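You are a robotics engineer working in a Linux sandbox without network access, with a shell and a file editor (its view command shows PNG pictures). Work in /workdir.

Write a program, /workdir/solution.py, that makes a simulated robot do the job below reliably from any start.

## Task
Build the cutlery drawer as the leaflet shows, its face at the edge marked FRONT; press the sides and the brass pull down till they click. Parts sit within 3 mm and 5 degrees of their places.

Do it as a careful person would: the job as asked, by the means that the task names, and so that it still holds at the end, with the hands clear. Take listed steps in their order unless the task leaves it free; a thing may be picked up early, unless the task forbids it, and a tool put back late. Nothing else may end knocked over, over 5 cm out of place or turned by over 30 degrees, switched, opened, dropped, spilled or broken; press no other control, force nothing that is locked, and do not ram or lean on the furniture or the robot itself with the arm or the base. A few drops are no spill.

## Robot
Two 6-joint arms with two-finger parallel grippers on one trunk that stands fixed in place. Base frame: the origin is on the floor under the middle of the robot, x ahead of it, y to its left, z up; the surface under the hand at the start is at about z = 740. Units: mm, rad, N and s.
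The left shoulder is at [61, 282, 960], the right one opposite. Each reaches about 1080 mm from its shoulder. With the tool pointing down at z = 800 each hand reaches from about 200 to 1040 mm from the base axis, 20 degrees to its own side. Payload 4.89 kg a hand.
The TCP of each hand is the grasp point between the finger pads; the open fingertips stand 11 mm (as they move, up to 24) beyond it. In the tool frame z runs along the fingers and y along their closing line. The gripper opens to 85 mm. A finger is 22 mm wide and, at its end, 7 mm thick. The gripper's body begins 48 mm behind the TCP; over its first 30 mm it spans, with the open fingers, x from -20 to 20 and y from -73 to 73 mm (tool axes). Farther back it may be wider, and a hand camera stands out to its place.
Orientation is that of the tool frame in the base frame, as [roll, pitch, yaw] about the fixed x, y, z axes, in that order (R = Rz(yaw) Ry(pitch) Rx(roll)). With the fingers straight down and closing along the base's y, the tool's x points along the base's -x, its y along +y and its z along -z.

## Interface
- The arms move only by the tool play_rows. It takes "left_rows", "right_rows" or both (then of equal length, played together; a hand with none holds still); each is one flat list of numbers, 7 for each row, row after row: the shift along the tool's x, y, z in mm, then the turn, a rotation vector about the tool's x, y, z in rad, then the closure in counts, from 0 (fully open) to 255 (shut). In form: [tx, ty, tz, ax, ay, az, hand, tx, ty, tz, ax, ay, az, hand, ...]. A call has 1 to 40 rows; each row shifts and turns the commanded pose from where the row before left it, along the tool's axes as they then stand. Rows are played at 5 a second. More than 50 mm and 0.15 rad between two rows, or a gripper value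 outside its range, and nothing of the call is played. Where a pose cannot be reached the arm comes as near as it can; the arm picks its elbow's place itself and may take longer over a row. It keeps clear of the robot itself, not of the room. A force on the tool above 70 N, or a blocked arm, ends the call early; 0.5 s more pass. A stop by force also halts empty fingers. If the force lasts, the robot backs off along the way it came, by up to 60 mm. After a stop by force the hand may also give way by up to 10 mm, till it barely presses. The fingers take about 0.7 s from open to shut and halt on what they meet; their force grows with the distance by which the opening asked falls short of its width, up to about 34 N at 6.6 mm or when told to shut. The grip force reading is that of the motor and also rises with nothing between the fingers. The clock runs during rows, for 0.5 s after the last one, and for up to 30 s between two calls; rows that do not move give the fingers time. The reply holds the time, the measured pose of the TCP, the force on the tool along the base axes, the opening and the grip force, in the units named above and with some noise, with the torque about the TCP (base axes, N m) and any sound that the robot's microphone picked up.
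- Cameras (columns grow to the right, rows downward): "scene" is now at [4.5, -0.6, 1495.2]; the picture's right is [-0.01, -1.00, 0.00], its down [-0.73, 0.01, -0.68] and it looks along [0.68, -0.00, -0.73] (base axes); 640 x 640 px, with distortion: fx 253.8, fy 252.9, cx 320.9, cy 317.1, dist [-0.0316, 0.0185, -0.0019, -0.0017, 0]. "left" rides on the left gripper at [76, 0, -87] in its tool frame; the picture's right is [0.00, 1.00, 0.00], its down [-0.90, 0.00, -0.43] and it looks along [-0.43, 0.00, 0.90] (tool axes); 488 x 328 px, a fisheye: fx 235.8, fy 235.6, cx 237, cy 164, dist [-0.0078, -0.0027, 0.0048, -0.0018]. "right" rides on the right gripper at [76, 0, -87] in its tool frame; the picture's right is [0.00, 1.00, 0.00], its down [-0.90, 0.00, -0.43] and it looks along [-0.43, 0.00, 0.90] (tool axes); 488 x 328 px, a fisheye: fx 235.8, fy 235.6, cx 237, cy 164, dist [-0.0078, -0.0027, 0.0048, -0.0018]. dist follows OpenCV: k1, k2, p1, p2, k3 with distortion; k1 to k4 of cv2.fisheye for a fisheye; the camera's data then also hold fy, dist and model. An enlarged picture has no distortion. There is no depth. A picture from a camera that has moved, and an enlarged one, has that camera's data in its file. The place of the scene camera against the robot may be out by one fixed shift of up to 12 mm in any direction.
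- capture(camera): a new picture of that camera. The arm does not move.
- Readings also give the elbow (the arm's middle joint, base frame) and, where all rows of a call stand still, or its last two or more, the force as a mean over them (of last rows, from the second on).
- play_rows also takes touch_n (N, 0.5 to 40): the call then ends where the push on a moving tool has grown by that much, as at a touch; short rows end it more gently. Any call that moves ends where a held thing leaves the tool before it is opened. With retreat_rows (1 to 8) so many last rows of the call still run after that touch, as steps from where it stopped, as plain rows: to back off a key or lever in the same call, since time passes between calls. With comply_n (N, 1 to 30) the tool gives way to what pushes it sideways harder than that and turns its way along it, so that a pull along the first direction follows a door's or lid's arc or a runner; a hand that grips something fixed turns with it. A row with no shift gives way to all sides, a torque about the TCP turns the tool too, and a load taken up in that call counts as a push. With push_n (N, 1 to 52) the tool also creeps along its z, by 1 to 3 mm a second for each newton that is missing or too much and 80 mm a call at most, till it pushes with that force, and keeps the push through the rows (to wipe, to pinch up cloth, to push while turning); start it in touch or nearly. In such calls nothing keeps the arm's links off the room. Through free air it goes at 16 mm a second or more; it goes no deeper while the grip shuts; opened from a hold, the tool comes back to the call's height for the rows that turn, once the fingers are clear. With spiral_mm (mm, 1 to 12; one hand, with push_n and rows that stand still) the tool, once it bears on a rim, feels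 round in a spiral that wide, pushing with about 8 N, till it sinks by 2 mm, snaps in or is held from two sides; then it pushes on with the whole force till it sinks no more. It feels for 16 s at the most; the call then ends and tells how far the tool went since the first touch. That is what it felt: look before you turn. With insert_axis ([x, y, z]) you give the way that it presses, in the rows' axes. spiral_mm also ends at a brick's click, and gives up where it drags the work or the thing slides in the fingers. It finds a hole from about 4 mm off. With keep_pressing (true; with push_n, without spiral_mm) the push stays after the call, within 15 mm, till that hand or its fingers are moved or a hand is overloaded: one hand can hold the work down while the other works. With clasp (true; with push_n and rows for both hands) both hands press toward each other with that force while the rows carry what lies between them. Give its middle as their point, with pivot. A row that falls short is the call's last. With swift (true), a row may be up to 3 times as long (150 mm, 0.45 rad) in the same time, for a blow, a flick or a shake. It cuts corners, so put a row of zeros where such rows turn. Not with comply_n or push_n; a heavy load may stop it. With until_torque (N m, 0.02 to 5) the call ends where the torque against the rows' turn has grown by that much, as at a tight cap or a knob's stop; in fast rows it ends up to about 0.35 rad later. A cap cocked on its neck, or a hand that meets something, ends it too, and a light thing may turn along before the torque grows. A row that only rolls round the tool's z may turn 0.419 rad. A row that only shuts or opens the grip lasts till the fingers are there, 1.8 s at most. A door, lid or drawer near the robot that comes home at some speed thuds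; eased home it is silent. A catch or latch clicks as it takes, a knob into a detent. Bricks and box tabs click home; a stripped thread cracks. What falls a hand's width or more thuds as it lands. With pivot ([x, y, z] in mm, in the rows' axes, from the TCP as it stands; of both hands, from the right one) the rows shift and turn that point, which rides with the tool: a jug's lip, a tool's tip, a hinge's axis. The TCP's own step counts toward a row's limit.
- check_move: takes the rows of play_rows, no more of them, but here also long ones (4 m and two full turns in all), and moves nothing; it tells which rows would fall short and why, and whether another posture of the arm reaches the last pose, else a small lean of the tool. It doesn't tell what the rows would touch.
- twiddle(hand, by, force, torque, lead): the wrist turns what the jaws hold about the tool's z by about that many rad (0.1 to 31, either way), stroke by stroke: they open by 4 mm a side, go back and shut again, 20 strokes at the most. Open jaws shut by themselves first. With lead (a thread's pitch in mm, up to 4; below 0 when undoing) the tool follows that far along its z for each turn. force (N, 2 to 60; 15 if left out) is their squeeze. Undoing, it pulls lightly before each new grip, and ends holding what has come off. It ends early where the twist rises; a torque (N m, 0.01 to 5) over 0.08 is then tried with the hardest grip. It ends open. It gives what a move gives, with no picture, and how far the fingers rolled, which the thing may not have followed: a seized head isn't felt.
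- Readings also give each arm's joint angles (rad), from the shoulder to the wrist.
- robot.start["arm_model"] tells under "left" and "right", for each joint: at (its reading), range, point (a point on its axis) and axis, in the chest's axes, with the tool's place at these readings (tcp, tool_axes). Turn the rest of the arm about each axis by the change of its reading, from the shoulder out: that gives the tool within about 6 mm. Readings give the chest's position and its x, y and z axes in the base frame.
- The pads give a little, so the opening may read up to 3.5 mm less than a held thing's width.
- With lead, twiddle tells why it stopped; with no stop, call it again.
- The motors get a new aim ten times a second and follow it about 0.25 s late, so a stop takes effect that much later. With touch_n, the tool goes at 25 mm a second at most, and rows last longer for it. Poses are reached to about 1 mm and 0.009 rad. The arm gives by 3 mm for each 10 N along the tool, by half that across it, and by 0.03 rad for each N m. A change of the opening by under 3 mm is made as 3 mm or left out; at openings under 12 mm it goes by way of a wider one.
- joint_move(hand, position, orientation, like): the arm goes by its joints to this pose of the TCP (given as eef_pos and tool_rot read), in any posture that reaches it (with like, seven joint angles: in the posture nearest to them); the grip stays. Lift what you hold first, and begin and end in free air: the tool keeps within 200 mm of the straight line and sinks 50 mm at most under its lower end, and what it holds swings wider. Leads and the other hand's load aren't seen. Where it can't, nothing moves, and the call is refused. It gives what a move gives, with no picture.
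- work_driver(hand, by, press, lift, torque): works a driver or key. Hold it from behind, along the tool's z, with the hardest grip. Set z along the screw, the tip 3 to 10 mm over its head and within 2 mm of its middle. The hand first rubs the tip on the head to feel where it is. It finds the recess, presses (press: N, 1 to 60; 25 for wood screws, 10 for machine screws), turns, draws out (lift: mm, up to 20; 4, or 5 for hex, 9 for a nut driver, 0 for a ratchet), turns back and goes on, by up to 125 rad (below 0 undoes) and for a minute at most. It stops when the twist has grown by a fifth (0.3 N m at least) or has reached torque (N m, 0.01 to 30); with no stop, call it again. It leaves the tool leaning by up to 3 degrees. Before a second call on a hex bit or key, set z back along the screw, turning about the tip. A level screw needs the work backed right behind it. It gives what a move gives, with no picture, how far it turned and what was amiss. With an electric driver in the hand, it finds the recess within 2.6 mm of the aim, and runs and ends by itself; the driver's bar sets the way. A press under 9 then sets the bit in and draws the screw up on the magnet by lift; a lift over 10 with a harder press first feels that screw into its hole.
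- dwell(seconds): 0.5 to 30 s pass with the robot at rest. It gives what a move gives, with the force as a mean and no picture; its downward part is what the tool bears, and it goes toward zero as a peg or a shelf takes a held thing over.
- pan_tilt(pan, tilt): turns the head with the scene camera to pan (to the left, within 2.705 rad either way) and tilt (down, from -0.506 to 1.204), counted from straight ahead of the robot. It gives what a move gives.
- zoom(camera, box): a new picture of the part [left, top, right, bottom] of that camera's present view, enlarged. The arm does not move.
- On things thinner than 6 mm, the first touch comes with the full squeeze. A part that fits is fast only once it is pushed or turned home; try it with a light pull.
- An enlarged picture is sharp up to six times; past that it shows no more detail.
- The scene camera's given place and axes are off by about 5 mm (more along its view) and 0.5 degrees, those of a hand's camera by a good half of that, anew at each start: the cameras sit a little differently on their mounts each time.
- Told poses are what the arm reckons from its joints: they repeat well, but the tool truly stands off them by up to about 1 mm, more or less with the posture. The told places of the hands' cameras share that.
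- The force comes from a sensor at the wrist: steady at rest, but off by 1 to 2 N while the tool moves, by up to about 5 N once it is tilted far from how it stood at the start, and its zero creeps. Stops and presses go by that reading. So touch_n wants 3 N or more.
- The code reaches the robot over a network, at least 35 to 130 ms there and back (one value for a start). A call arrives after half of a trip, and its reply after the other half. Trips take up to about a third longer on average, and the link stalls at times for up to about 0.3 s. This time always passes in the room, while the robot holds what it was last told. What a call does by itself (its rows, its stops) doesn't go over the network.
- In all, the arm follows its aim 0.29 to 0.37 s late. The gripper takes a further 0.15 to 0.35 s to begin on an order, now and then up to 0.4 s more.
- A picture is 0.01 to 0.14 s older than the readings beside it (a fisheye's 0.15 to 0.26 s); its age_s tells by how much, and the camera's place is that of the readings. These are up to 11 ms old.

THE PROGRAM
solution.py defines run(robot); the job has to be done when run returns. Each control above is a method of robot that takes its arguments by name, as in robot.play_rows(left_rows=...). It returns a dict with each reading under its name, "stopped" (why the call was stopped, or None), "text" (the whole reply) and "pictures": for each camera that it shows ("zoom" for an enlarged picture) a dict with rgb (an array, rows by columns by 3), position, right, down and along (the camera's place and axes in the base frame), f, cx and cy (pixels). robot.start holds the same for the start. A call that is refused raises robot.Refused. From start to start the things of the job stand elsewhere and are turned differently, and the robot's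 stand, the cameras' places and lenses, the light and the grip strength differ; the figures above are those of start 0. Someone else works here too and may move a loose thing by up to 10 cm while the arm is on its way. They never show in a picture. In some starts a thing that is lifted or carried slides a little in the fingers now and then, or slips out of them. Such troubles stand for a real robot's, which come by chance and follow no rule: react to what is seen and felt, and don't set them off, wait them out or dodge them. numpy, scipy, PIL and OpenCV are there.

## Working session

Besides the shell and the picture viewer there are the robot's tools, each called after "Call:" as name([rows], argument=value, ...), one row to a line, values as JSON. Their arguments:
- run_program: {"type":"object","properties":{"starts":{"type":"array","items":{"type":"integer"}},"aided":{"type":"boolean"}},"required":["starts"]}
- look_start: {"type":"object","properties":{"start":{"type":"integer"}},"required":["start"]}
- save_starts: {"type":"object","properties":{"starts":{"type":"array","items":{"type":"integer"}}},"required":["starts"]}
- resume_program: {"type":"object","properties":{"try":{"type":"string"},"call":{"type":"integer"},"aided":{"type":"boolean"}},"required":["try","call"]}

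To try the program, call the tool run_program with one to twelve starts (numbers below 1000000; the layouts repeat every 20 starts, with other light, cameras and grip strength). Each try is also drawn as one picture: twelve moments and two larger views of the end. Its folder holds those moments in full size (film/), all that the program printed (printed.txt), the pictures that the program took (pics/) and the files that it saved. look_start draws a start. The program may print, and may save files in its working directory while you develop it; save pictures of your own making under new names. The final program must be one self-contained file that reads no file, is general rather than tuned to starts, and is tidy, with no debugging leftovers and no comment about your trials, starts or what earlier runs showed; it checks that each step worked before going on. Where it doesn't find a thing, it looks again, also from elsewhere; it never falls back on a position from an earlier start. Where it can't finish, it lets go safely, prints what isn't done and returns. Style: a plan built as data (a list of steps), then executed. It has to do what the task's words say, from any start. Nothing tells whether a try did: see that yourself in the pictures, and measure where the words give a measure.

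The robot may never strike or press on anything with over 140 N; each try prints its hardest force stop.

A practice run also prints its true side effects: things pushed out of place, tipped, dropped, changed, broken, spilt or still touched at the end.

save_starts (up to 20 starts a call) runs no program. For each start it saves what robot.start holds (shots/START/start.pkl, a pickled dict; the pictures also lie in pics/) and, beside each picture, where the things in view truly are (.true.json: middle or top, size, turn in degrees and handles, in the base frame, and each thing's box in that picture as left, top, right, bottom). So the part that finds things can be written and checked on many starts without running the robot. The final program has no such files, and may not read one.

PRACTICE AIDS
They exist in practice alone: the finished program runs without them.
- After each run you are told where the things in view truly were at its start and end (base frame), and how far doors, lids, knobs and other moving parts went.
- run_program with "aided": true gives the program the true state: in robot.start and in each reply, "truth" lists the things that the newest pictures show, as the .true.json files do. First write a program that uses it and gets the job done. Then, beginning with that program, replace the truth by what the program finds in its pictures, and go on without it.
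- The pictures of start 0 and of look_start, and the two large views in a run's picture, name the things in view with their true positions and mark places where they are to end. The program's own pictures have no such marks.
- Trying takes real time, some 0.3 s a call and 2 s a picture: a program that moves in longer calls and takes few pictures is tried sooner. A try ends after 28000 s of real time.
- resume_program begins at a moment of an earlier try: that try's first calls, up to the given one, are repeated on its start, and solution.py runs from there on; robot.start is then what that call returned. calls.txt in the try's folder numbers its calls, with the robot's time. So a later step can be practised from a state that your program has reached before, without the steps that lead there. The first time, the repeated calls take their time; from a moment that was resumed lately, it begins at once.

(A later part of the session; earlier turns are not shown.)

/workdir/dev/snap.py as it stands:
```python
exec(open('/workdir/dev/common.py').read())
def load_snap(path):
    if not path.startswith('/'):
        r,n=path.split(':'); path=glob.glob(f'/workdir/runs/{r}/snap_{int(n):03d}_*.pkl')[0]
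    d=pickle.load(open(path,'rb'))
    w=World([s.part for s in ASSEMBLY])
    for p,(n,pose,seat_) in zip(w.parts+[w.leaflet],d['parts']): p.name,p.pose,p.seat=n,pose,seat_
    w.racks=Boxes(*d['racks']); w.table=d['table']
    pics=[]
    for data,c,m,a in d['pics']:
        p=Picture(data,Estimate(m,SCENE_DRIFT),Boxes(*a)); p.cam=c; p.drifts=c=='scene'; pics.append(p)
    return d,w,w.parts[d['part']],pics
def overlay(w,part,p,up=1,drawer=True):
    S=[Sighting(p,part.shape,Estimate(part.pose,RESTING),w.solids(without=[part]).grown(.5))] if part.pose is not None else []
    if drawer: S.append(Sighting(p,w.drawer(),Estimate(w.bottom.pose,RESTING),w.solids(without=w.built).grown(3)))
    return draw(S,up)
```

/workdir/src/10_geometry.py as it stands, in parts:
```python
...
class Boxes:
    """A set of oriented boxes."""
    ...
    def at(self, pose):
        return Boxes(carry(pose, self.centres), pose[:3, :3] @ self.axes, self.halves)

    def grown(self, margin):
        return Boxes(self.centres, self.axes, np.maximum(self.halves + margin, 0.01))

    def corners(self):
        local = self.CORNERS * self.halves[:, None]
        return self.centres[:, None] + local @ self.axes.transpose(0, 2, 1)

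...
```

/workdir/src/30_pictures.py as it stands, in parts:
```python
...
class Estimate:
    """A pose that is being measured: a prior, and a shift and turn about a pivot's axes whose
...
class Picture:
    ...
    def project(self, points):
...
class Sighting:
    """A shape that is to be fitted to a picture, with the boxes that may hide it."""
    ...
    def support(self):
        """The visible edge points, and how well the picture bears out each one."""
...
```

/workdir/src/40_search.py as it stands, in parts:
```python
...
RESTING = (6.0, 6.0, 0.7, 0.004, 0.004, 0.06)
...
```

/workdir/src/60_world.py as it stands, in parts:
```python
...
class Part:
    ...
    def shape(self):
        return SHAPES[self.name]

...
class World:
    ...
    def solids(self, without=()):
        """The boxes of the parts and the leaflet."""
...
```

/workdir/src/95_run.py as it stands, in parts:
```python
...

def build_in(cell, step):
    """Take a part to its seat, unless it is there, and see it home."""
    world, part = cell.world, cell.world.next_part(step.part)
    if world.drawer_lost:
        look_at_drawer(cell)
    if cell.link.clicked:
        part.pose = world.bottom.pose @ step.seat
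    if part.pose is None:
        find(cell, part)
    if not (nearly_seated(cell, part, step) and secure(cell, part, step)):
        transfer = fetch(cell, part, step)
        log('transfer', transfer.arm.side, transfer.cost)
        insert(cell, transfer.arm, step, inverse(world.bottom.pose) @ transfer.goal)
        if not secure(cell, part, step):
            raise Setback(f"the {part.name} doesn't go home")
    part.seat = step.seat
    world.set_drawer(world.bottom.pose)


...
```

Call:
run_program(starts=[47,50,51,54], aided=true)

```text
start 47: the program ran to its end; ended at 1033 s after 653 calls; force stops 0; side effects: none; picture: runs/015_start47/film.png
truly, at the start (base frame, mm): drawer bottom middle [609.0, 91.0, 746.0], turned -90.0 degrees; inner front middle [625.0, -245.0, 784.0], turned -90.0 degrees; drawer back middle [670.0, -245.0, 784.0], turned -90.0 degrees; cross divider middle [599.0, -78.0, 762.0], turned -169.0 degrees; long divider middle [715.0, 360.0, 772.0], turned 0.0 degrees; long divider middle [715.0, 398.0, 772.0], turned 0.0 degrees; long divider middle [715.0, 436.0, 772.0], turned 0.0 degrees; short divider middle [669.0, 474.0, 772.0], turned 0.0 degrees; short divider middle [761.0, 474.0, 772.0], turned 0.0 degrees; drawer face middle [732.0, -245.0, 797.0], turned -90.0 degrees; top till middle [832.0, -288.0, 751.0], turned 90.0 degrees; left drawer side middle [715.0, 319.0, 779.0], turned -90.0 degrees; right drawer side middle [715.0, 275.0, 779.0], turned -90.0 degrees; edge pull middle [838.0, 11.0, 748.0], turned 152.0 degrees
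truly, at the end (base frame, mm): drawer bottom middle [613.0, 74.0, 746.0], turned -90.0 degrees; inner front middle [490.0, 73.0, 786.0], turned -90.0 degrees; drawer back middle [736.0, 75.0, 786.0], turned -90.0 degrees; cross divider middle [671.0, 74.0, 774.0], turned -90.0 degrees; long divider middle [580.0, 132.0, 774.0], turned 0.0 degrees; long divider middle [581.0, 15.0, 774.0], turned 1.0 degrees; long divider middle [580.0, 73.0, 774.0], turned 1.0 degrees; short divider middle [704.0, 35.0, 774.0], turned -179.0 degrees; short divider middle [704.0, 114.0, 774.0], turned 0.0 degrees; drawer face middle [479.0, 73.0, 790.0], turned -90.0 degrees; top till middle [701.0, 74.0, 808.0], turned 90.0 degrees; left drawer side middle [612.0, 197.0, 782.0], turned -90.0 degrees; right drawer side middle [614.0, -49.0, 782.0], turned -90.0 degrees; edge pull middle [458.0, 73.0, 829.0], turned -90.0 degrees

start 50: the program ran to its end; ended at 1256 s after 909 calls; force stops 0; side effects: none; picture: runs/015_start50/film.png
truly, at the start (base frame, mm): drawer bottom middle [736.0, 31.0, 746.0], turned 93.0 degrees; inner front middle [625.0, -295.0, 784.0], turned -90.0 degrees; drawer back middle [670.0, -295.0, 784.0], turned -90.0 degrees; cross divider middle [508.0, -86.0, 762.0], turned 63.0 degrees; long divider middle [715.0, 310.0, 772.0], turned 0.0 degrees; long divider middle [715.0, 348.0, 772.0], turned 0.0 degrees; long divider middle [715.0, 386.0, 772.0], turned 0.0 degrees; short divider middle [669.0, 424.0, 772.0], turned 0.0 degrees; short divider middle [761.0, 424.0, 772.0], turned 0.0 degrees; drawer face middle [732.0, -295.0, 797.0], turned -90.0 degrees; top till middle [864.0, -386.0, 751.0], turned -105.0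 degrees; left drawer side middle [715.0, 269.0, 779.0], turned -90.0 degrees; right drawer side middle [715.0, 225.0, 779.0], turned -90.0 degrees; edge pull middle [973.0, 335.0, 748.0], turned -147.0 degrees
truly, at the end (base frame, mm): drawer bottom middle [646.0, 15.0, 746.0], turned 93.0 degrees; inner front middle [770.0, 22.0, 786.0], turned 93.0 degrees; drawer back middle [523.0, 8.0, 786.0], turned 93.0 degrees; cross divider middle [588.0, 11.0, 774.0], turned 93.0 degrees; long divider middle [683.0, -41.0, 774.0], turned 3.0 degrees; long divider middle [675.0, 75.0, 774.0], turned 3.0 degrees; long divider middle [679.0, 17.0, 774.0], turned 3.0 degrees; short divider middle [669.0, 424.0, 772.0], turned 0.0 degrees; short divider middle [541.0, 211.0, 762.0], turned 3.0 degrees; drawer face middle [732.0, -295.0, 797.0], turned -90.0 degrees; top till middle [864.0, -386.0, 751.0], turned -105.0 degrees; left drawer side middle [654.0, -108.0, 782.0], turned 93.0 degrees; right drawer side middle [639.0, 137.0, 782.0], turned 93.0 degrees; edge pull middle [973.0, 335.0, 748.0], turned -147.0 degrees
Given up: the short divider doesn't go in. Not done: building in the short divider, building in the short divider, building in the face, building in the pull, building in the till.

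start 51: the program ran to its end; ended at 1517 s after 996 calls; force stops 0; side effects: none; picture: runs/015_start51/film.png
truly, at the start (base frame, mm): drawer bottom middle [701.0, 65.0, 746.0], turned -83.0 degrees; inner front middle [625.0, -245.0, 784.0], turned -90.0 degrees; drawer back middle [670.0, -245.0, 784.0], turned -90.0 degrees; cross divider middle [516.0, -213.0, 762.0], turned -130.0 degrees; long divider middle [715.0, 360.0, 772.0], turned 0.0 degrees; long divider middle [715.0, 398.0, 772.0], turned 0.0 degrees; long divider middle [715.0, 436.0, 772.0], turned 0.0 degrees; short divider middle [669.0, 474.0, 772.0], turned 0.0 degrees; short divider middle [761.0, 474.0, 772.0], turned 0.0 degrees; drawer face middle [732.0, -245.0, 797.0], turned -90.0 degrees; top till middle [961.0, -244.0, 751.0], turned -86.0 degrees; left drawer side middle [715.0, 319.0, 779.0], turned -90.0 degrees; right drawer side middle [715.0, 275.0, 779.0], turned -90.0 degrees; edge pull middle [968.0, 450.0, 748.0], turned -26.0 degrees
truly, at the end (base frame, mm): drawer bottom middle [653.0, 68.0, 746.0], turned -84.0 degrees; inner front middle [531.0, 54.0, 786.0], turned -84.0 degrees; drawer back middle [775.0, 82.0, 786.0], turned -84.0 degrees; cross divider middle [710.0, 74.0, 774.0], turned -84.0 degrees; long divider middle [615.0, 122.0, 774.0], turned 6.0 degrees; long divider middle [627.0, 6.0, 774.0], turned 6.0 degrees; long divider middle [621.0, 64.0, 774.0], turned 6.0 degrees; short divider middle [747.0, 39.0, 774.0], turned -173.0 degrees; short divider middle [739.0, 117.0, 774.0], turned 7.0 degrees; drawer face middle [521.0, 53.0, 790.0], turned -84.0 degrees; top till middle [740.0, 77.0, 808.0], turned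 -83.0 degrees; left drawer side middle [640.0, 190.0, 782.0], turned -84.0 degrees; right drawer side middle [667.0, -54.0, 782.0], turned -84.0 degrees; edge pull middle [501.0, 51.0, 830.0], turned -84.0 degrees

start 54: the program ran to its end; ended at 1478 s after 859 calls; force stops 0; side effects: none; picture: runs/015_start54/film.png
truly, at the start (base frame, mm): drawer bottom middle [754.0, -78.0, 746.0], turned -95.0 degrees; inner front middle [725.0, -395.0, 784.0], turned -90.0 degrees; drawer back middle [770.0, -395.0, 784.0], turned -90.0 degrees; cross divider middle [611.0, -333.0, 746.0], turned 103.0 degrees; long divider middle [815.0, 210.0, 772.0], turned 0.0 degrees; long divider middle [815.0, 248.0, 772.0], turned 0.0 degrees; long divider middle [815.0, 286.0, 772.0], turned 0.0 degrees; short divider middle [769.0, 324.0, 772.0], turned 0.0 degrees; short divider middle [861.0, 324.0, 772.0], turned 0.0 degrees; drawer face middle [832.0, -395.0, 797.0], turned -90.0 degrees; top till middle [928.0, -401.0, 751.0], turned -81.0 degrees; left drawer side middle [815.0, 169.0, 779.0], turned -90.0 degrees; right drawer side middle [815.0, 125.0, 779.0], turned -90.0 degrees; edge pull middle [1039.0, 317.0, 748.0], turned -20.0 degrees
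truly, at the end (base frame, mm): drawer bottom middle [722.0, -59.0, 746.0], turned -93.0 degrees; inner front middle [599.0, -54.0, 786.0], turned -93.0 degrees; drawer back middle [846.0, -64.0, 786.0], turned -93.0 degrees; cross divider middle [780.0, -61.0, 774.0], turned -93.0 degrees; long divider middle [692.0, 0.0, 774.0], turned -2.0 degrees; long divider middle [690.0, -58.0, 774.0], turned -2.0 degrees; long divider middle [687.0, -116.0, 774.0], turned -2.0 degrees; short divider middle [812.0, -102.0, 774.0], turned 178.0 degrees; short divider middle [814.0, -24.0, 774.0], turned -2.0 degrees; drawer face middle [589.0, -54.0, 790.0], turned -93.0 degrees; top till middle [810.0, -62.0, 808.0], turned -92.0 degrees; left drawer side middle [728.0, 64.0, 782.0], turned -92.0 degrees; right drawer side middle [717.0, -182.0, 782.0], turned -93.0 degrees; edge pull middle [567.0, -53.0, 829.0], turned -93.0 degrees
```

```bash
cd /workdir; for s in 47 50 51 54; do echo == $s; grep -c . runs/015_start$s/log.txt; grep -E "build_in|SETBACK|short|heard [a-z]|end" runs/015_start$s/log.txt | sed -E 's/ +/ /g; s/ cpu[0-9]+//; s/build_in //' | tr '\n' ';' | cut -c1-3000; echo; done
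```

```text
== 47
353
 short 2.4; call 98 play_rows | | heard snap; short 1.6; call 131 play_rows | | heard snap; short -0.3; short 0.7; short -0.3; short -0.8; short -0.3; short 2.3;[521s #311] pick short divider;[536s #321] insert left short divider ; short 38.6; short 40.9; short 64.9;SETBACK the short divider doesn't go in;[622s #382] pick short divider;[622s #382] insert left short divider ; short 35.8; short 40.5; short 0.8;[708s #439] secure short divider short divider;[708s #439] inspect short divider ;[709s #443] pick short divider;[722s #452] insert left short divider ; short 64.9; short 40.2; short 39.8;SETBACK the short divider doesn't go in;[806s #513] pick short divider;[806s #513] insert left short divider ; short -0.4;[845s #535] secure short divider short divider;[845s #535] inspect short divider ; short -0.4;SETBACK the drawer isn't where it was; short 0.8; call 614 play_rows | | heard snap; short 0.0;end 1033 653 cpu 181.413983017;

== 50
519
 short 1.7; call 82 play_rows | | heard snap; short 0.5; call 115 play_rows | | heard snap; short -0.6; short -0.9; short -0.3; short 42.5; short -1.3; short -3.1; short 42.9; short 60.1; short 43.9;SETBACK the long divider doesn't go in; short -0.5;[614s #382] pick short divider;[629s #392] insert left short divider ; short 57.6; short 58.8; short 61.3;SETBACK the short divider doesn't go in;[684s #440] pick short divider;[684s #440] insert left short divider ; short 59.4; short 60.3; short 59.6;SETBACK the short divider doesn't go in;[739s #489] pick short divider;[739s #489] insert left short divider ; short 58.8; short 58.8; short 62.0;SETBACK the short divider doesn't go in;[784s #527] pick short divider;[784s #527] insert left short divider ; short 60.2; short 60.4; short 60.8;SETBACK the short divider doesn't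 go in;[836s #574] pick short divider;[836s #574] insert left short divider ; short 59.7; short 61.1; short 61.4;SETBACK the short divider doesn't go in;[884s #616] pick short divider;[884s #616] insert left short divider ; short 61.0; short 61.4; short 62.5;SETBACK the short divider doesn't go in;[931s #655] pick short divider;[931s #655] insert left short divider ; short 61.5; short 61.7; short 62.4;SETBACK the short divider doesn't go in;[976s #693] pick short divider;[976s #693] insert left short divider ; short 58.5; short 60.8; short 59.9;SETBACK the short divider doesn't go in;[1033s #737] pick short divider;[1033s #737] insert left short divider ; short 60.7; short 61.0; short 60.8;SETBACK the short divider doesn't go in;[1080s #775] pick short divider;[1080s #775] insert left short divider ; short 60.4; short 60.2; short 60.2;SETBACK the short divider doesn't go in;[1128s #813] pick short divider;[1128s #813] insert left short divider ; short 60.6; short 60.6; short 60.9;SETBACK the short divider doesn't go in;[1184s #860] pick short divider;[1184s #860] insert left short divider ; short 59.9; short 60.6; short 60.2;SETBACK the short divider doesn't go in;[1235s #898] park short divider ;[1235s #898] pick short divider;end 1256 909 cpu 176.177030321;

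== 51
567
 short 3.1; call 81 play_rows | | heard snap; short 1.4; call 114 play_rows | | heard snap; short 0.5; short 0.9; short 0.2; short 1.0; short 0.0; short 0.6;[478s #297] pick short divider;[493s #307] insert left short divider ; short 54.3; short 42.8; short 38.7;SETBACK the short divider doesn't go in;[573s #363] pick short divider;[573s #363] insert left short divider ; short 38.9; short 38.4; short 39.5;SETBACK the short divider doesn't go in;[648s #413] pick short divider;[648s #413] insert left short divider ; short 39.7; short 36.5; short 39.0;SETBACK the short divider doesn't go in;[727s #467] pick short divider;[727s #467] insert left short divider ; short 39.4; short 39.2; short 39.8;SETBACK the short divider doesn't go in;[796s #511] pick short divider;[796s #511] insert left short divider ; short 36.6; short 38.4; short 39.2;SETBACK the short divider doesn't go in;[868s #558] pick short divider;[868s #558] insert left short divider ; short 31.2; short 39.6; short 39.2;SETBACK the short divider doesn't go in;[941s #606] pick short divider;[941s #606] insert left short divider ; short 68.8; short 39.7; short 65.1;SETBACK the short divider doesn't go in;[1002s #652] pick short divider;[1002s #652] insert left short divider ; short 36.6; short 47.0; short 36.9;SETBACK the short divider doesn't go in;[1072s #700] pick short divider;[1072s #700] insert left short divider ; short 38.5; short 38.9; short 65.0;SETBACK the short divider doesn't go in;[1143s #753] pick short divider;[1143s #753] insert left short divider ; short 65.3; short 65.4; short 2.5;[1210s #804] secure short divider short divider;[1210s #804] inspect short divider ;[1212s #808] pick short divider;[1227s #818] insert left short divider ; short 38.0; short 37.7; short 32.4;SETBACK the short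 divider doesn't go in;[1315s #877] pick short divider;[1315s #877] insert left short divider ; short -0.5;[1347s #893] secure short divider short divider;[1347s #893] inspect short divider ; short -0.0; short 0.3; call 958 play_rows | | heard snap; short -0.7;end 1517 996 cpu 243.209937702;

== 54
459
 short 2.5; call 91 play_rows | | heard snap; short 0.8; call 128 play_rows | | heard snap; short -0.1; short 0.8; short -0.0; short -1.1; short 31.8; short -1.0; short 32.5; short -1.2;[635s #372] pick short divider;[651s #383] insert left short divider ; call 384 play_rows | stopped in row 11 (left hand): the held thing left the tool; the commanded pose is now the | heard thud;SETBACK the short divider slipped out of the left hand;[654s #384] find short divider;[673s #393] park short divider ;[673s #393] hand_over short divider ;[673s #393] pick short divider;[753s #423] pick short divider;[753s #423] insert right short divider ; short 40.0; short 40.2; short 36.7;SETBACK the short divider doesn't go in;[825s #468] pick short divider;[825s #468] insert right short divider ; short 62.4; short -0.2;[873s #496] secure short divider short divider;[873s #496] inspect short divider ;[874s #500] pick short divider;[899s #513] insert left short divider ; call 514 play_rows | stopped in row 8 (left hand): the held thing left the tool; the commanded pose is now the | heard thud;SETBACK the short divider slipped out of the left hand;[902s #514] find short divider;[910s #520] pick short divider;SETBACK the short divider isn't where it was;[926s #525] find short divider;[928s #528] park short divider ;[928s #528] hand_over short divider ;[928s #528] pick short divider;[1008s #560] pick short divider;[1008s #560] insert right short divider ; short 37.4; short 40.1; short 39.3;SETBACK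 the short divider doesn't go in;[1088s #613] pick short divider;[1088s #613] insert right short divider ; short 18.9; short 26.6; short 56.4;SETBACK the short divider doesn't go in;[1169s #663] pick short divider;[1169s #663] insert right short divider ; short 61.5; short 21.8; short 20.0;SETBACK the short divider doesn't go in;[1261s #728] pick short divider;[1261s #728] insert right short divider ; short 19.0; short 0.6;[1314s #759] secure short divider short divider;[1314s #759] inspect short divider ; short -0.8; short 0.6; call 820 play_rows | | heard snap; short -0.4;end 1478 859 cpu 311.289882977;
```

```bash
cd /workdir; awk '/#311\]|#311 /{f=1} f' runs/015_start47/log.txt | head -60 | cut -c1-190; echo; awk '/#382 /{f=1} f' runs/015_start50/log.txt | head -30 | cut -c1-190
```

```text
[521s #311 cpu88] pick  short divider
   confirm [ 1.1  0.4 -0.  -3.7 -1.3 -6.6] err [ 0.3  0.2  0.6 -0.   0.1  2. ]
   confirm [ 0.1  0.  -0.1 -0.3  0.2  0.8] err [ 0.4  0.2  0.5 -0.3  0.3  2.8]
transfer left 1.2212137001878292
[536s #321 cpu88] insert left short divider 
   drawer 0.69
   part 0.52 [-0.1  0.  -0.2  0.   8.8 -0. ] err [ 0.5  0.2  0.2  3.6  9.1 -6.9] drawer [0.4 0.5 1.3] err [0.2 0.6 0.1]
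   drawer 0.69
   part 0.53 [-0.8  0.   0.9  0.  52.1 -0. ] err [-1.  -0.1  0.6  1.8 51.2 -6.8] drawer [0.  0.2 0. ] err [0.2 0.9 0.1]
   drawer 0.68
   part 0.48 [   2.3    0.    -3.     0.  -170.9   -0. ] err [   1.7    0.2   -2.1   -2.1 -169.7   -6.8] drawer [ 0.1 -0.  -0.8] err [0.3 0.9 0.1]
   drawer 0.70
   part 0.55 [-0.4  0.  -0.4  0.  13.5 -0. ] err [ 1.1 -0.2 -3.4 -0.5  9.8 -6.8] drawer [ 0.1 -0.   0.3] err [0.4 0.8 0. ]
   rim 68 force [-0.1  0.  -0.1] [ 0.01 -0.02 -0.01] None
   rim 45 force [-0.3 -0.1  0. ] [ 0.01 -0.06 -0.01] None
   short 38.6
   drawer 0.70
   part 0.54 [ -2.9   0.    4.    0.  160.   -0. ] err [ -1.7   0.3   1.2   0.  164.8  -6.9] drawer [-0.5  0.1  0.9] err [-0.   0.9  0. ]
   drawer 0.70
   part 0.51 [   2.5    0.    -2.1    0.  -167.4    0. ] err [   0.5    0.5   -1.6   -2.3 -173.5   -8.8] drawer [ 0.3 -0.2 -0.6] err [0.2 0.7 0. ]
   drawer 0.71
   part 0.55 [ -2.1  -0.    3.3   0.  140.2  -0. ] err [ -1.6   0.5   1.5   1.1 133.7  -8.9] drawer [-0.3  0.2  0.5] err [-0.1  0.9  0. ]
   drawer 0.71
   part 0.50 [   2.2    0.    -2.3    0.  -148.1    0. ] err [   0.    -0.    -1.1   -2.1 -148.4   -8.8] drawer [ 0.5 -0.3 -0.3] err [0.4 0.6 0. ]
   drawer 0.71
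   part 0.59 [ 0.1  0.  -0.6  0.   8.8 -0. ] err [ 0.1  0.  -0.8  0.7 12.4  8.5] drawer [-0.  -0.1  0.2] err [0.4 0.5 0. ]
   rim 68 force [0.1 0.2 0.4] [0.   0.02 0.  ] None
   rim 45 force [-0.7  0.2 -0.2] [-0.03 -0.02 -0.01] None
   short 40.9
   drawer 0.71
   part 0.56 [  0.3   0.    0.4   0.  -17.8  -0. ] err [ -0.3  -0.4  -1.1  -1.4 -14.4   8.7] drawer [ 0.1  0.4 -0.7] err [0.4 0.9 0. ]
   drawer 0.70
   part 0.56 [ -2.   -0.    2.3   0.  139.5  -0. ] err [ -1.7  -0.4   1.2   0.1 135.1  -6.9] drawer [-0.3 -0.3  0.1] err [0.1 0.6 0.1]
   drawer 0.70
   part 0.51 [ 0.2 -0.   0.   0.   0.2  0. ] err [-1.8  0.5  1.4  4.8  1.3 -4.8] drawer [-0.   0.1 -0.1] err [0.1 0.8 0.2]
   rim 68 force [-5.2  0.7  4.6] [ 0.01 -0.02  0.01] None
   short 64.9
SETBACK the short divider doesn't go in
[621s #381 cpu108] get_clear
[622s #382 cpu108] pick  short divider
transfer left 0.000857651151193059
[622s #382 cpu108] insert left short divider 
   drawer 0.71
   part 0.49 [   2.4    0.    -1.2    0.  -159.9    0. ] err [   0.2    0.1    0.5   -4.8 -167.6   -4.6] drawer [0.3 0.3 0.3] err [0.3 1.  0.1]
   drawer 0.71
   part 0.55 [-0.4  0.  -2.   0.  52.  -0. ] err [-0.3  0.6 -2.1 -1.2 45.4 -4.7] drawer [-0.1 -0.   0.1] err [0.3 1.  0. ]
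   drawer 0.70
   part 0.52 [ 0.4  0.  -0.2  0.  -4.2  0. ] err [ 0.9  0.6 -2.5 -5.3 -5.8 -6.4] drawer [ 0.1 -0.  -0. ] err [0.3 1.  0.1]
   rim 68 force [ 0.4 -0.8 -0.7] [ 0.11  0.04 -0.01] None
   rim 45 force [ 0.  -0.4  0.9] [ 0.06 -0.01 -0.02] None
   short 35.8
   drawer 0.68
   part 0.53 [ -2.7  -0.    3.3  -0.  160.1  -0. ] err [ -2.1   0.5   0.9  -4.8 149.3  -6.8] drawer [-0.5 -0.3  0.2] err [-0.1  0.7  0. ]
   drawer 0.68
   part 0.50 [   2.7    0.    -1.9    0.  -168.1    0. ] err [   0.7    0.1   -1.1   -1.9 -167.8   -6.8] drawer [ 0.4  0.1 -0.9] err [0.3 0.8 0. ]
   drawer 0.69
   part 0.53 [ -1.9  -0.    2.8   0.  125.5  -0. ] err [ -1.4  -0.2   0.9   0.1 118.7  -6.9] drawer [-0.2  0.1  0.3] err [0.1 0.9 0. ]
   drawer 0.68
   part 0.53 [   2.     0.    -2.4    0.  -111.     0. ] err [  -0.1    0.1   -1.     0.5 -113.4   -6.9] drawer [ 0.  -0.1 -0.1] err [0.1 0.8 0.1]
   drawer 0.69

[614s #382 cpu102] pick  short divider
   confirm [-0.7  0.   0.  -4.1 -1.8 -2.5] err [-0.1  0.5  0.5  0.   0.1  1.5]
   confirm [ 0.   0.1 -0.   0.  -0.  -2.2] err [-0.1  0.5  0.4 -0.   0.1 -0.7]
transfer left 1.2611602291663002
[629s #392 cpu102] insert left short divider 
   drawer 0.72
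   part 0.42 [ -3.8  -0.   -4.1  -0.  198.1  -0. ] err [   3.5   -0.7   -4.2   -2.3 -193.9   -7. ] drawer [-0.2  0.7  0.9] err [0.2 0.6 0.1]
   drawer 0.75
   part 0.51 [  0.   -0.    0.2  -0.  -13.1  -0. ] err [ 2.6  0.1 -5.  -6.5 13.1 10.5] drawer [ 0. -0. -0.] err [0.2 0.6 0.1]
   rim 68 force [-1.1 -0.3  0.3] [ 0.04 -0.14  0.01] None
   short 57.6
   drawer 0.75
   part 0.47 [-0.1 -0.  -0.  -0.  -4.9 -0. ] err [ 2.7 -0.4 -5.  -7.5  9.1  9.6] drawer [-0.  -0.1 -0.6] err [0.2 0.6 0.1]
   drawer 0.75
   part 0.50 [-0.4 -0.   0.2 -0.   3.2 -0. ] err [ 2.3 -0.1 -5.3  1.6 -4.1 -8.6] drawer [ 0.2 -0.1  0.6] err [0.4 0.4 0.1]
   rim 68 force [-0.6 -0.2  0.1] [ 0.03 -0.08  0.01] None
   short 58.8
   drawer 0.75
   part 0.46 [-0.5 -0.   1.5 -0.  11.  -0. ] err [  3.1  -0.6  -3.7   1.6 -16.1  -7.6] drawer [-0.1  0.  -0.6] err [0.3 0.5 0. ]
   drawer 0.76
   part 0.50 [  1.2  -0.   -0.9  -0.  -62.9  -0. ] err [ 1.6 -0.6 -4.2  1.9 64.8 -7.6] drawer [-0.1 -0.4  0.3] err [0.2 0.1 0.1]
   drawer 0.75
   part 0.46 [-0.4 -0.  -0.7 -0.  15.3 -0. ] err [  1.9  -0.6  -5.    6.6 -15.6  -8.3] drawer [0.  0.3 0.4] err [0.2 0.4 0.1]
   drawer 0.76
   part 0.49 [  0.8  -0.    1.2  -0.  -46.5  -0. ] err [ 1.3 -0.3 -3.3 -1.2 48.9 -7.2] drawer [-0.1 -0.1  0.1] err [0.1 0.4 0.1]
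   drawer 0.75
   part 0.53 [ 0.3 -0.   0.2 -0.  -2.3 -0. ] err [ 1.9 -0.2 -3.1  3.8  5.2 -7.8] drawer [-0.1 -0.1 -0.9] err [0.  0.2 0.1]
   rim 68 force [-0.6 -0.2 -0.3] [ 0.05 -0.07  0.02] None
   short 61.3
SETBACK the short divider doesn't go in
```

```bash
cd /workdir; export OMP_NUM_THREADS=1 OPENBLAS_NUM_THREADS=1; ls runs/015_start47/snap_32* runs/015_start47/snap_33* runs/015_start50/snap_39*; cat > dev/v1.py <<'E'
exec(open('/workdir/dev/snap.py').read())
rows=[]
for a in sys.argv[1:]:
    d,w,part,pics=load_snap(a)
    row=[]
    for p in pics:
        px=p.project(part.shape.hull.at(part.pose).grown(14).corners()[0]); c=(px.min(0)+px.max(0))/2; r=np.ptp(px,axis=0).max()/2
        up=400/(2*r)
        M=np.array([[up,0,200-up*c[0]],[0,up,200-up*c[1]]])
        im=cv2.warpAffine(np.ascontiguousarray(p.rgb),M,(400,400),flags=cv2.INTER_CUBIC)
        im=np.uint8(255*(im/255.)**0.6)
        im2=im.copy()
        e,sup=Sighting(p,part.shape,Estimate(part.pose,RESTING),w.solids(without=[part]).grown(.5)).support()
        for q,v in zip(p.project(e.points),sup): cv2.circle(im2,tuple(np.round((M@np.r_[q,1])*16).astype(int)),24,(int(255*(1-v)),int(255*v),0),-1,cv2.LINE_AA,4)
        row+=[im,im2]
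    row=row[-4:]
    rows.append(np.hstack(row))
cv2.imwrite('/workdir/pics/v.png',np.vstack(rows)[...,::-1])
E
python3 dev/v1.py 015_start47:325 015_start50:396 2>&1 | tail -3
```

```text
runs/015_start47/snap_325_measure.pkl
runs/015_start47/snap_328_measure.pkl
runs/015_start47/snap_331_measure.pkl
runs/015_start47/snap_334_measure.pkl
runs/015_start50/snap_395_measure.pkl
runs/015_start50/snap_399_measure.pkl
                  ~~~~~~~~~^^^
  File "<string>", line 4, in load_snap
IndexError: list index out of range
```

```bash
cd /workdir; export OMP_NUM_THREADS=1 OPENBLAS_NUM_THREADS=1; python3 dev/v1.py 015_start47:325 015_start47:334 015_start50:395 2>&1 | tail -3
```

```text
(no output)
```

View /workdir/pics/v.png

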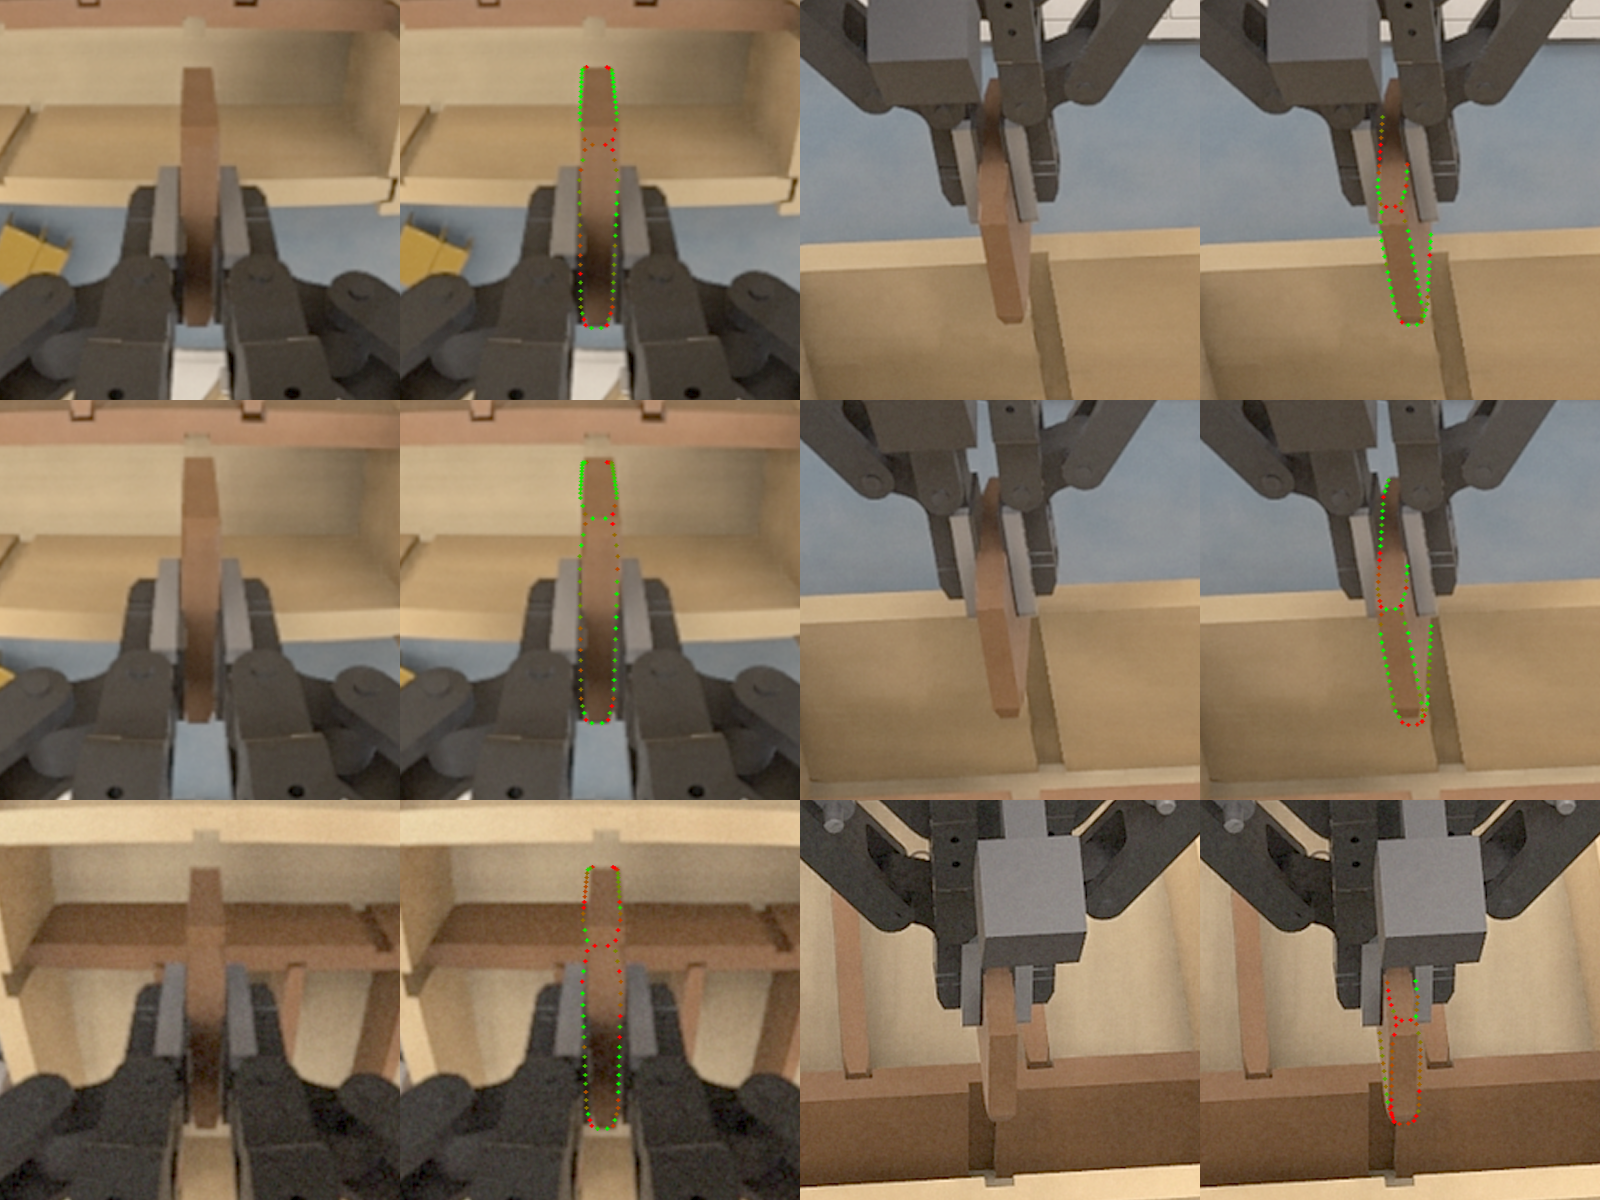

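```bash
cd /workdir; export OMP_NUM_THREADS=1 OPENBLAS_NUM_THREADS=1; awk '/#384 /{f=1} f' runs/015_start54/log.txt | head -24 | cut -c1-190; ls runs/015_start54/snap_{38,39,40,41,42}*
```

```text
[654s #384 cpu127] get_clear
[654s #384 cpu127] find short divider
   found [np.float64(0.2), np.float64(0.26), np.float64(0.68)]
   at [862.17 125.56 749.06] up [-0.02  1.    0.03] err [   13.9    13.7   -16.9 -1544.9   -13.4   -17.5]
   found [np.float64(0.2), np.float64(0.27), np.float64(0.78)]
   at [842.92 122.81 765.59] up [0.01 1.   0.01] err [   -0.5     0.6    -0.4 -1565.3    -4.5    12.6]
[673s #393 cpu136] park short divider  
[673s #393 cpu170] hand_over short divider   
[673s #393 cpu170] pick  short divider
   confirm [ 0.3  0.2  0.1  4.5 -4.3 -5.2] err [   -0.9     0.7    -0.2 -1569.8    -5.2     5.2]
   confirm [-0.1  0.2 -0.1 -0.4  0.2 -0.2] err [   -0.8     0.6     0.  -1569.4    -5.5     5.2]
   part 0.56 [-0.  -3.  -2.6 -9.8  0.  -0. ] err [  -0.2   -0.    -0.8 -770.6    3.6   -0.2]
   confirm [ 0.  -0.1  0.   0.3  7.4  2.3] err [  -0.3    0.1   -0.9 -771.    -2.5    4.9]
   confirm [-0.1 -0.  -0.2  2.1  4.6 -1.5] err [  -0.2   -0.    -1.  -773.1   -7.5    5.3]
[753s #423 cpu171] pick  short divider
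transfer right 0.02473682895712233
[753s #423 cpu171] insert right short divider 
   drawer 0.67
   part 0.47 [   1.2   -0.    -1.1    0.  -144.    -0. ] err [ -1.1  -0.3  -1.9   2.  143.2  -5.6] drawer [0.3 0.7 0.6] err [ 0.2 -0.2 -0. ]
   drawer 0.66
   part 0.59 [-0.3  0.   0.4  0.  12.6 -0. ] err [-0.3  0.5 -1.8  3.5 -8.4 -5.2] drawer [-0.1  0.  -0. ] err [ 0.1 -0.1  0. ]
   rim 68 force [-0.7  0.  -0.4] [-0.01 -0.11  0.01] None
   rim 45 force [-2.   0.2  1. ] [-0.02 -0.12  0.02] None
   short 40.0
runs/015_start54/snap_390_find.pkl
runs/015_start54/snap_393_find.pkl
runs/015_start54/snap_400_confirm.pkl
runs/015_start54/snap_402_confirm.pkl
runs/015_start54/snap_409_measure.pkl
runs/015_start54/snap_413_confirm.pkl
runs/015_start54/snap_415_confirm.pkl
runs/015_start54/snap_426_measure.pkl
runs/015_start54/snap_429_measure.pklls: cannot access 'runs/015_start54/snap_38*': No such file or directory
```

```bash
cd /workdir; export OMP_NUM_THREADS=1 OPENBLAS_NUM_THREADS=1; python3 - <<'E'
exec(open('/workdir/dev/snap.py').read())
rows=[]
for a in ('015_start54:402','015_start54:415','015_start54:409'):
    d,w,part,pics=load_snap(a)
    print([(p.cam,p.rgb.shape) for p in pics])
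    for p in (pics[-1:] if a[-3:]!='415' else [pics[1],pics[-1]]):
        px=p.project(part.shape.hull.at(part.pose).grown(5).corners()[0]); c=(px.min(0)+px.max(0))/2; r=np.ptp(px,axis=0).max()/2
        up=700/(2*r)
        M=np.array([[up,0,350-up*c[0]],[0,up,350-up*c[1]]])
        im=cv2.warpAffine(np.ascontiguousarray(p.rgb),M,(700,700),flags=cv2.INTER_CUBIC)
        im=np.uint8(255*np.clip(im/np.percentile(im,99),0,1)**0.7)
        e,sup=Sighting(p,part.shape,Estimate(part.pose,RESTING),Boxes()).support()
        for q,v in zip(p.project(e.points),sup): cv2.circle(im,tuple(np.round((M@np.r_[q,1])*16).astype(int)),20,(int(255*(1-v)),int(255*v),0),-1,cv2.LINE_AA,4)
        rows.append(im)
cv2.imwrite('/workdir/pics/v.png',np.vstack([np.hstack(rows[:2]),np.hstack(rows[2:4])])[...,::-1])
E
```

```text
[('left', (328, 488, 3)), ('left', (488, 488, 3)), ('left', (328, 488, 3))]
[('right', (328, 488, 3)), ('right', (488, 488, 3)), ('right', (328, 488, 3))]
[('left', (328, 488, 3)), ('scene', (640, 640, 3))]
```

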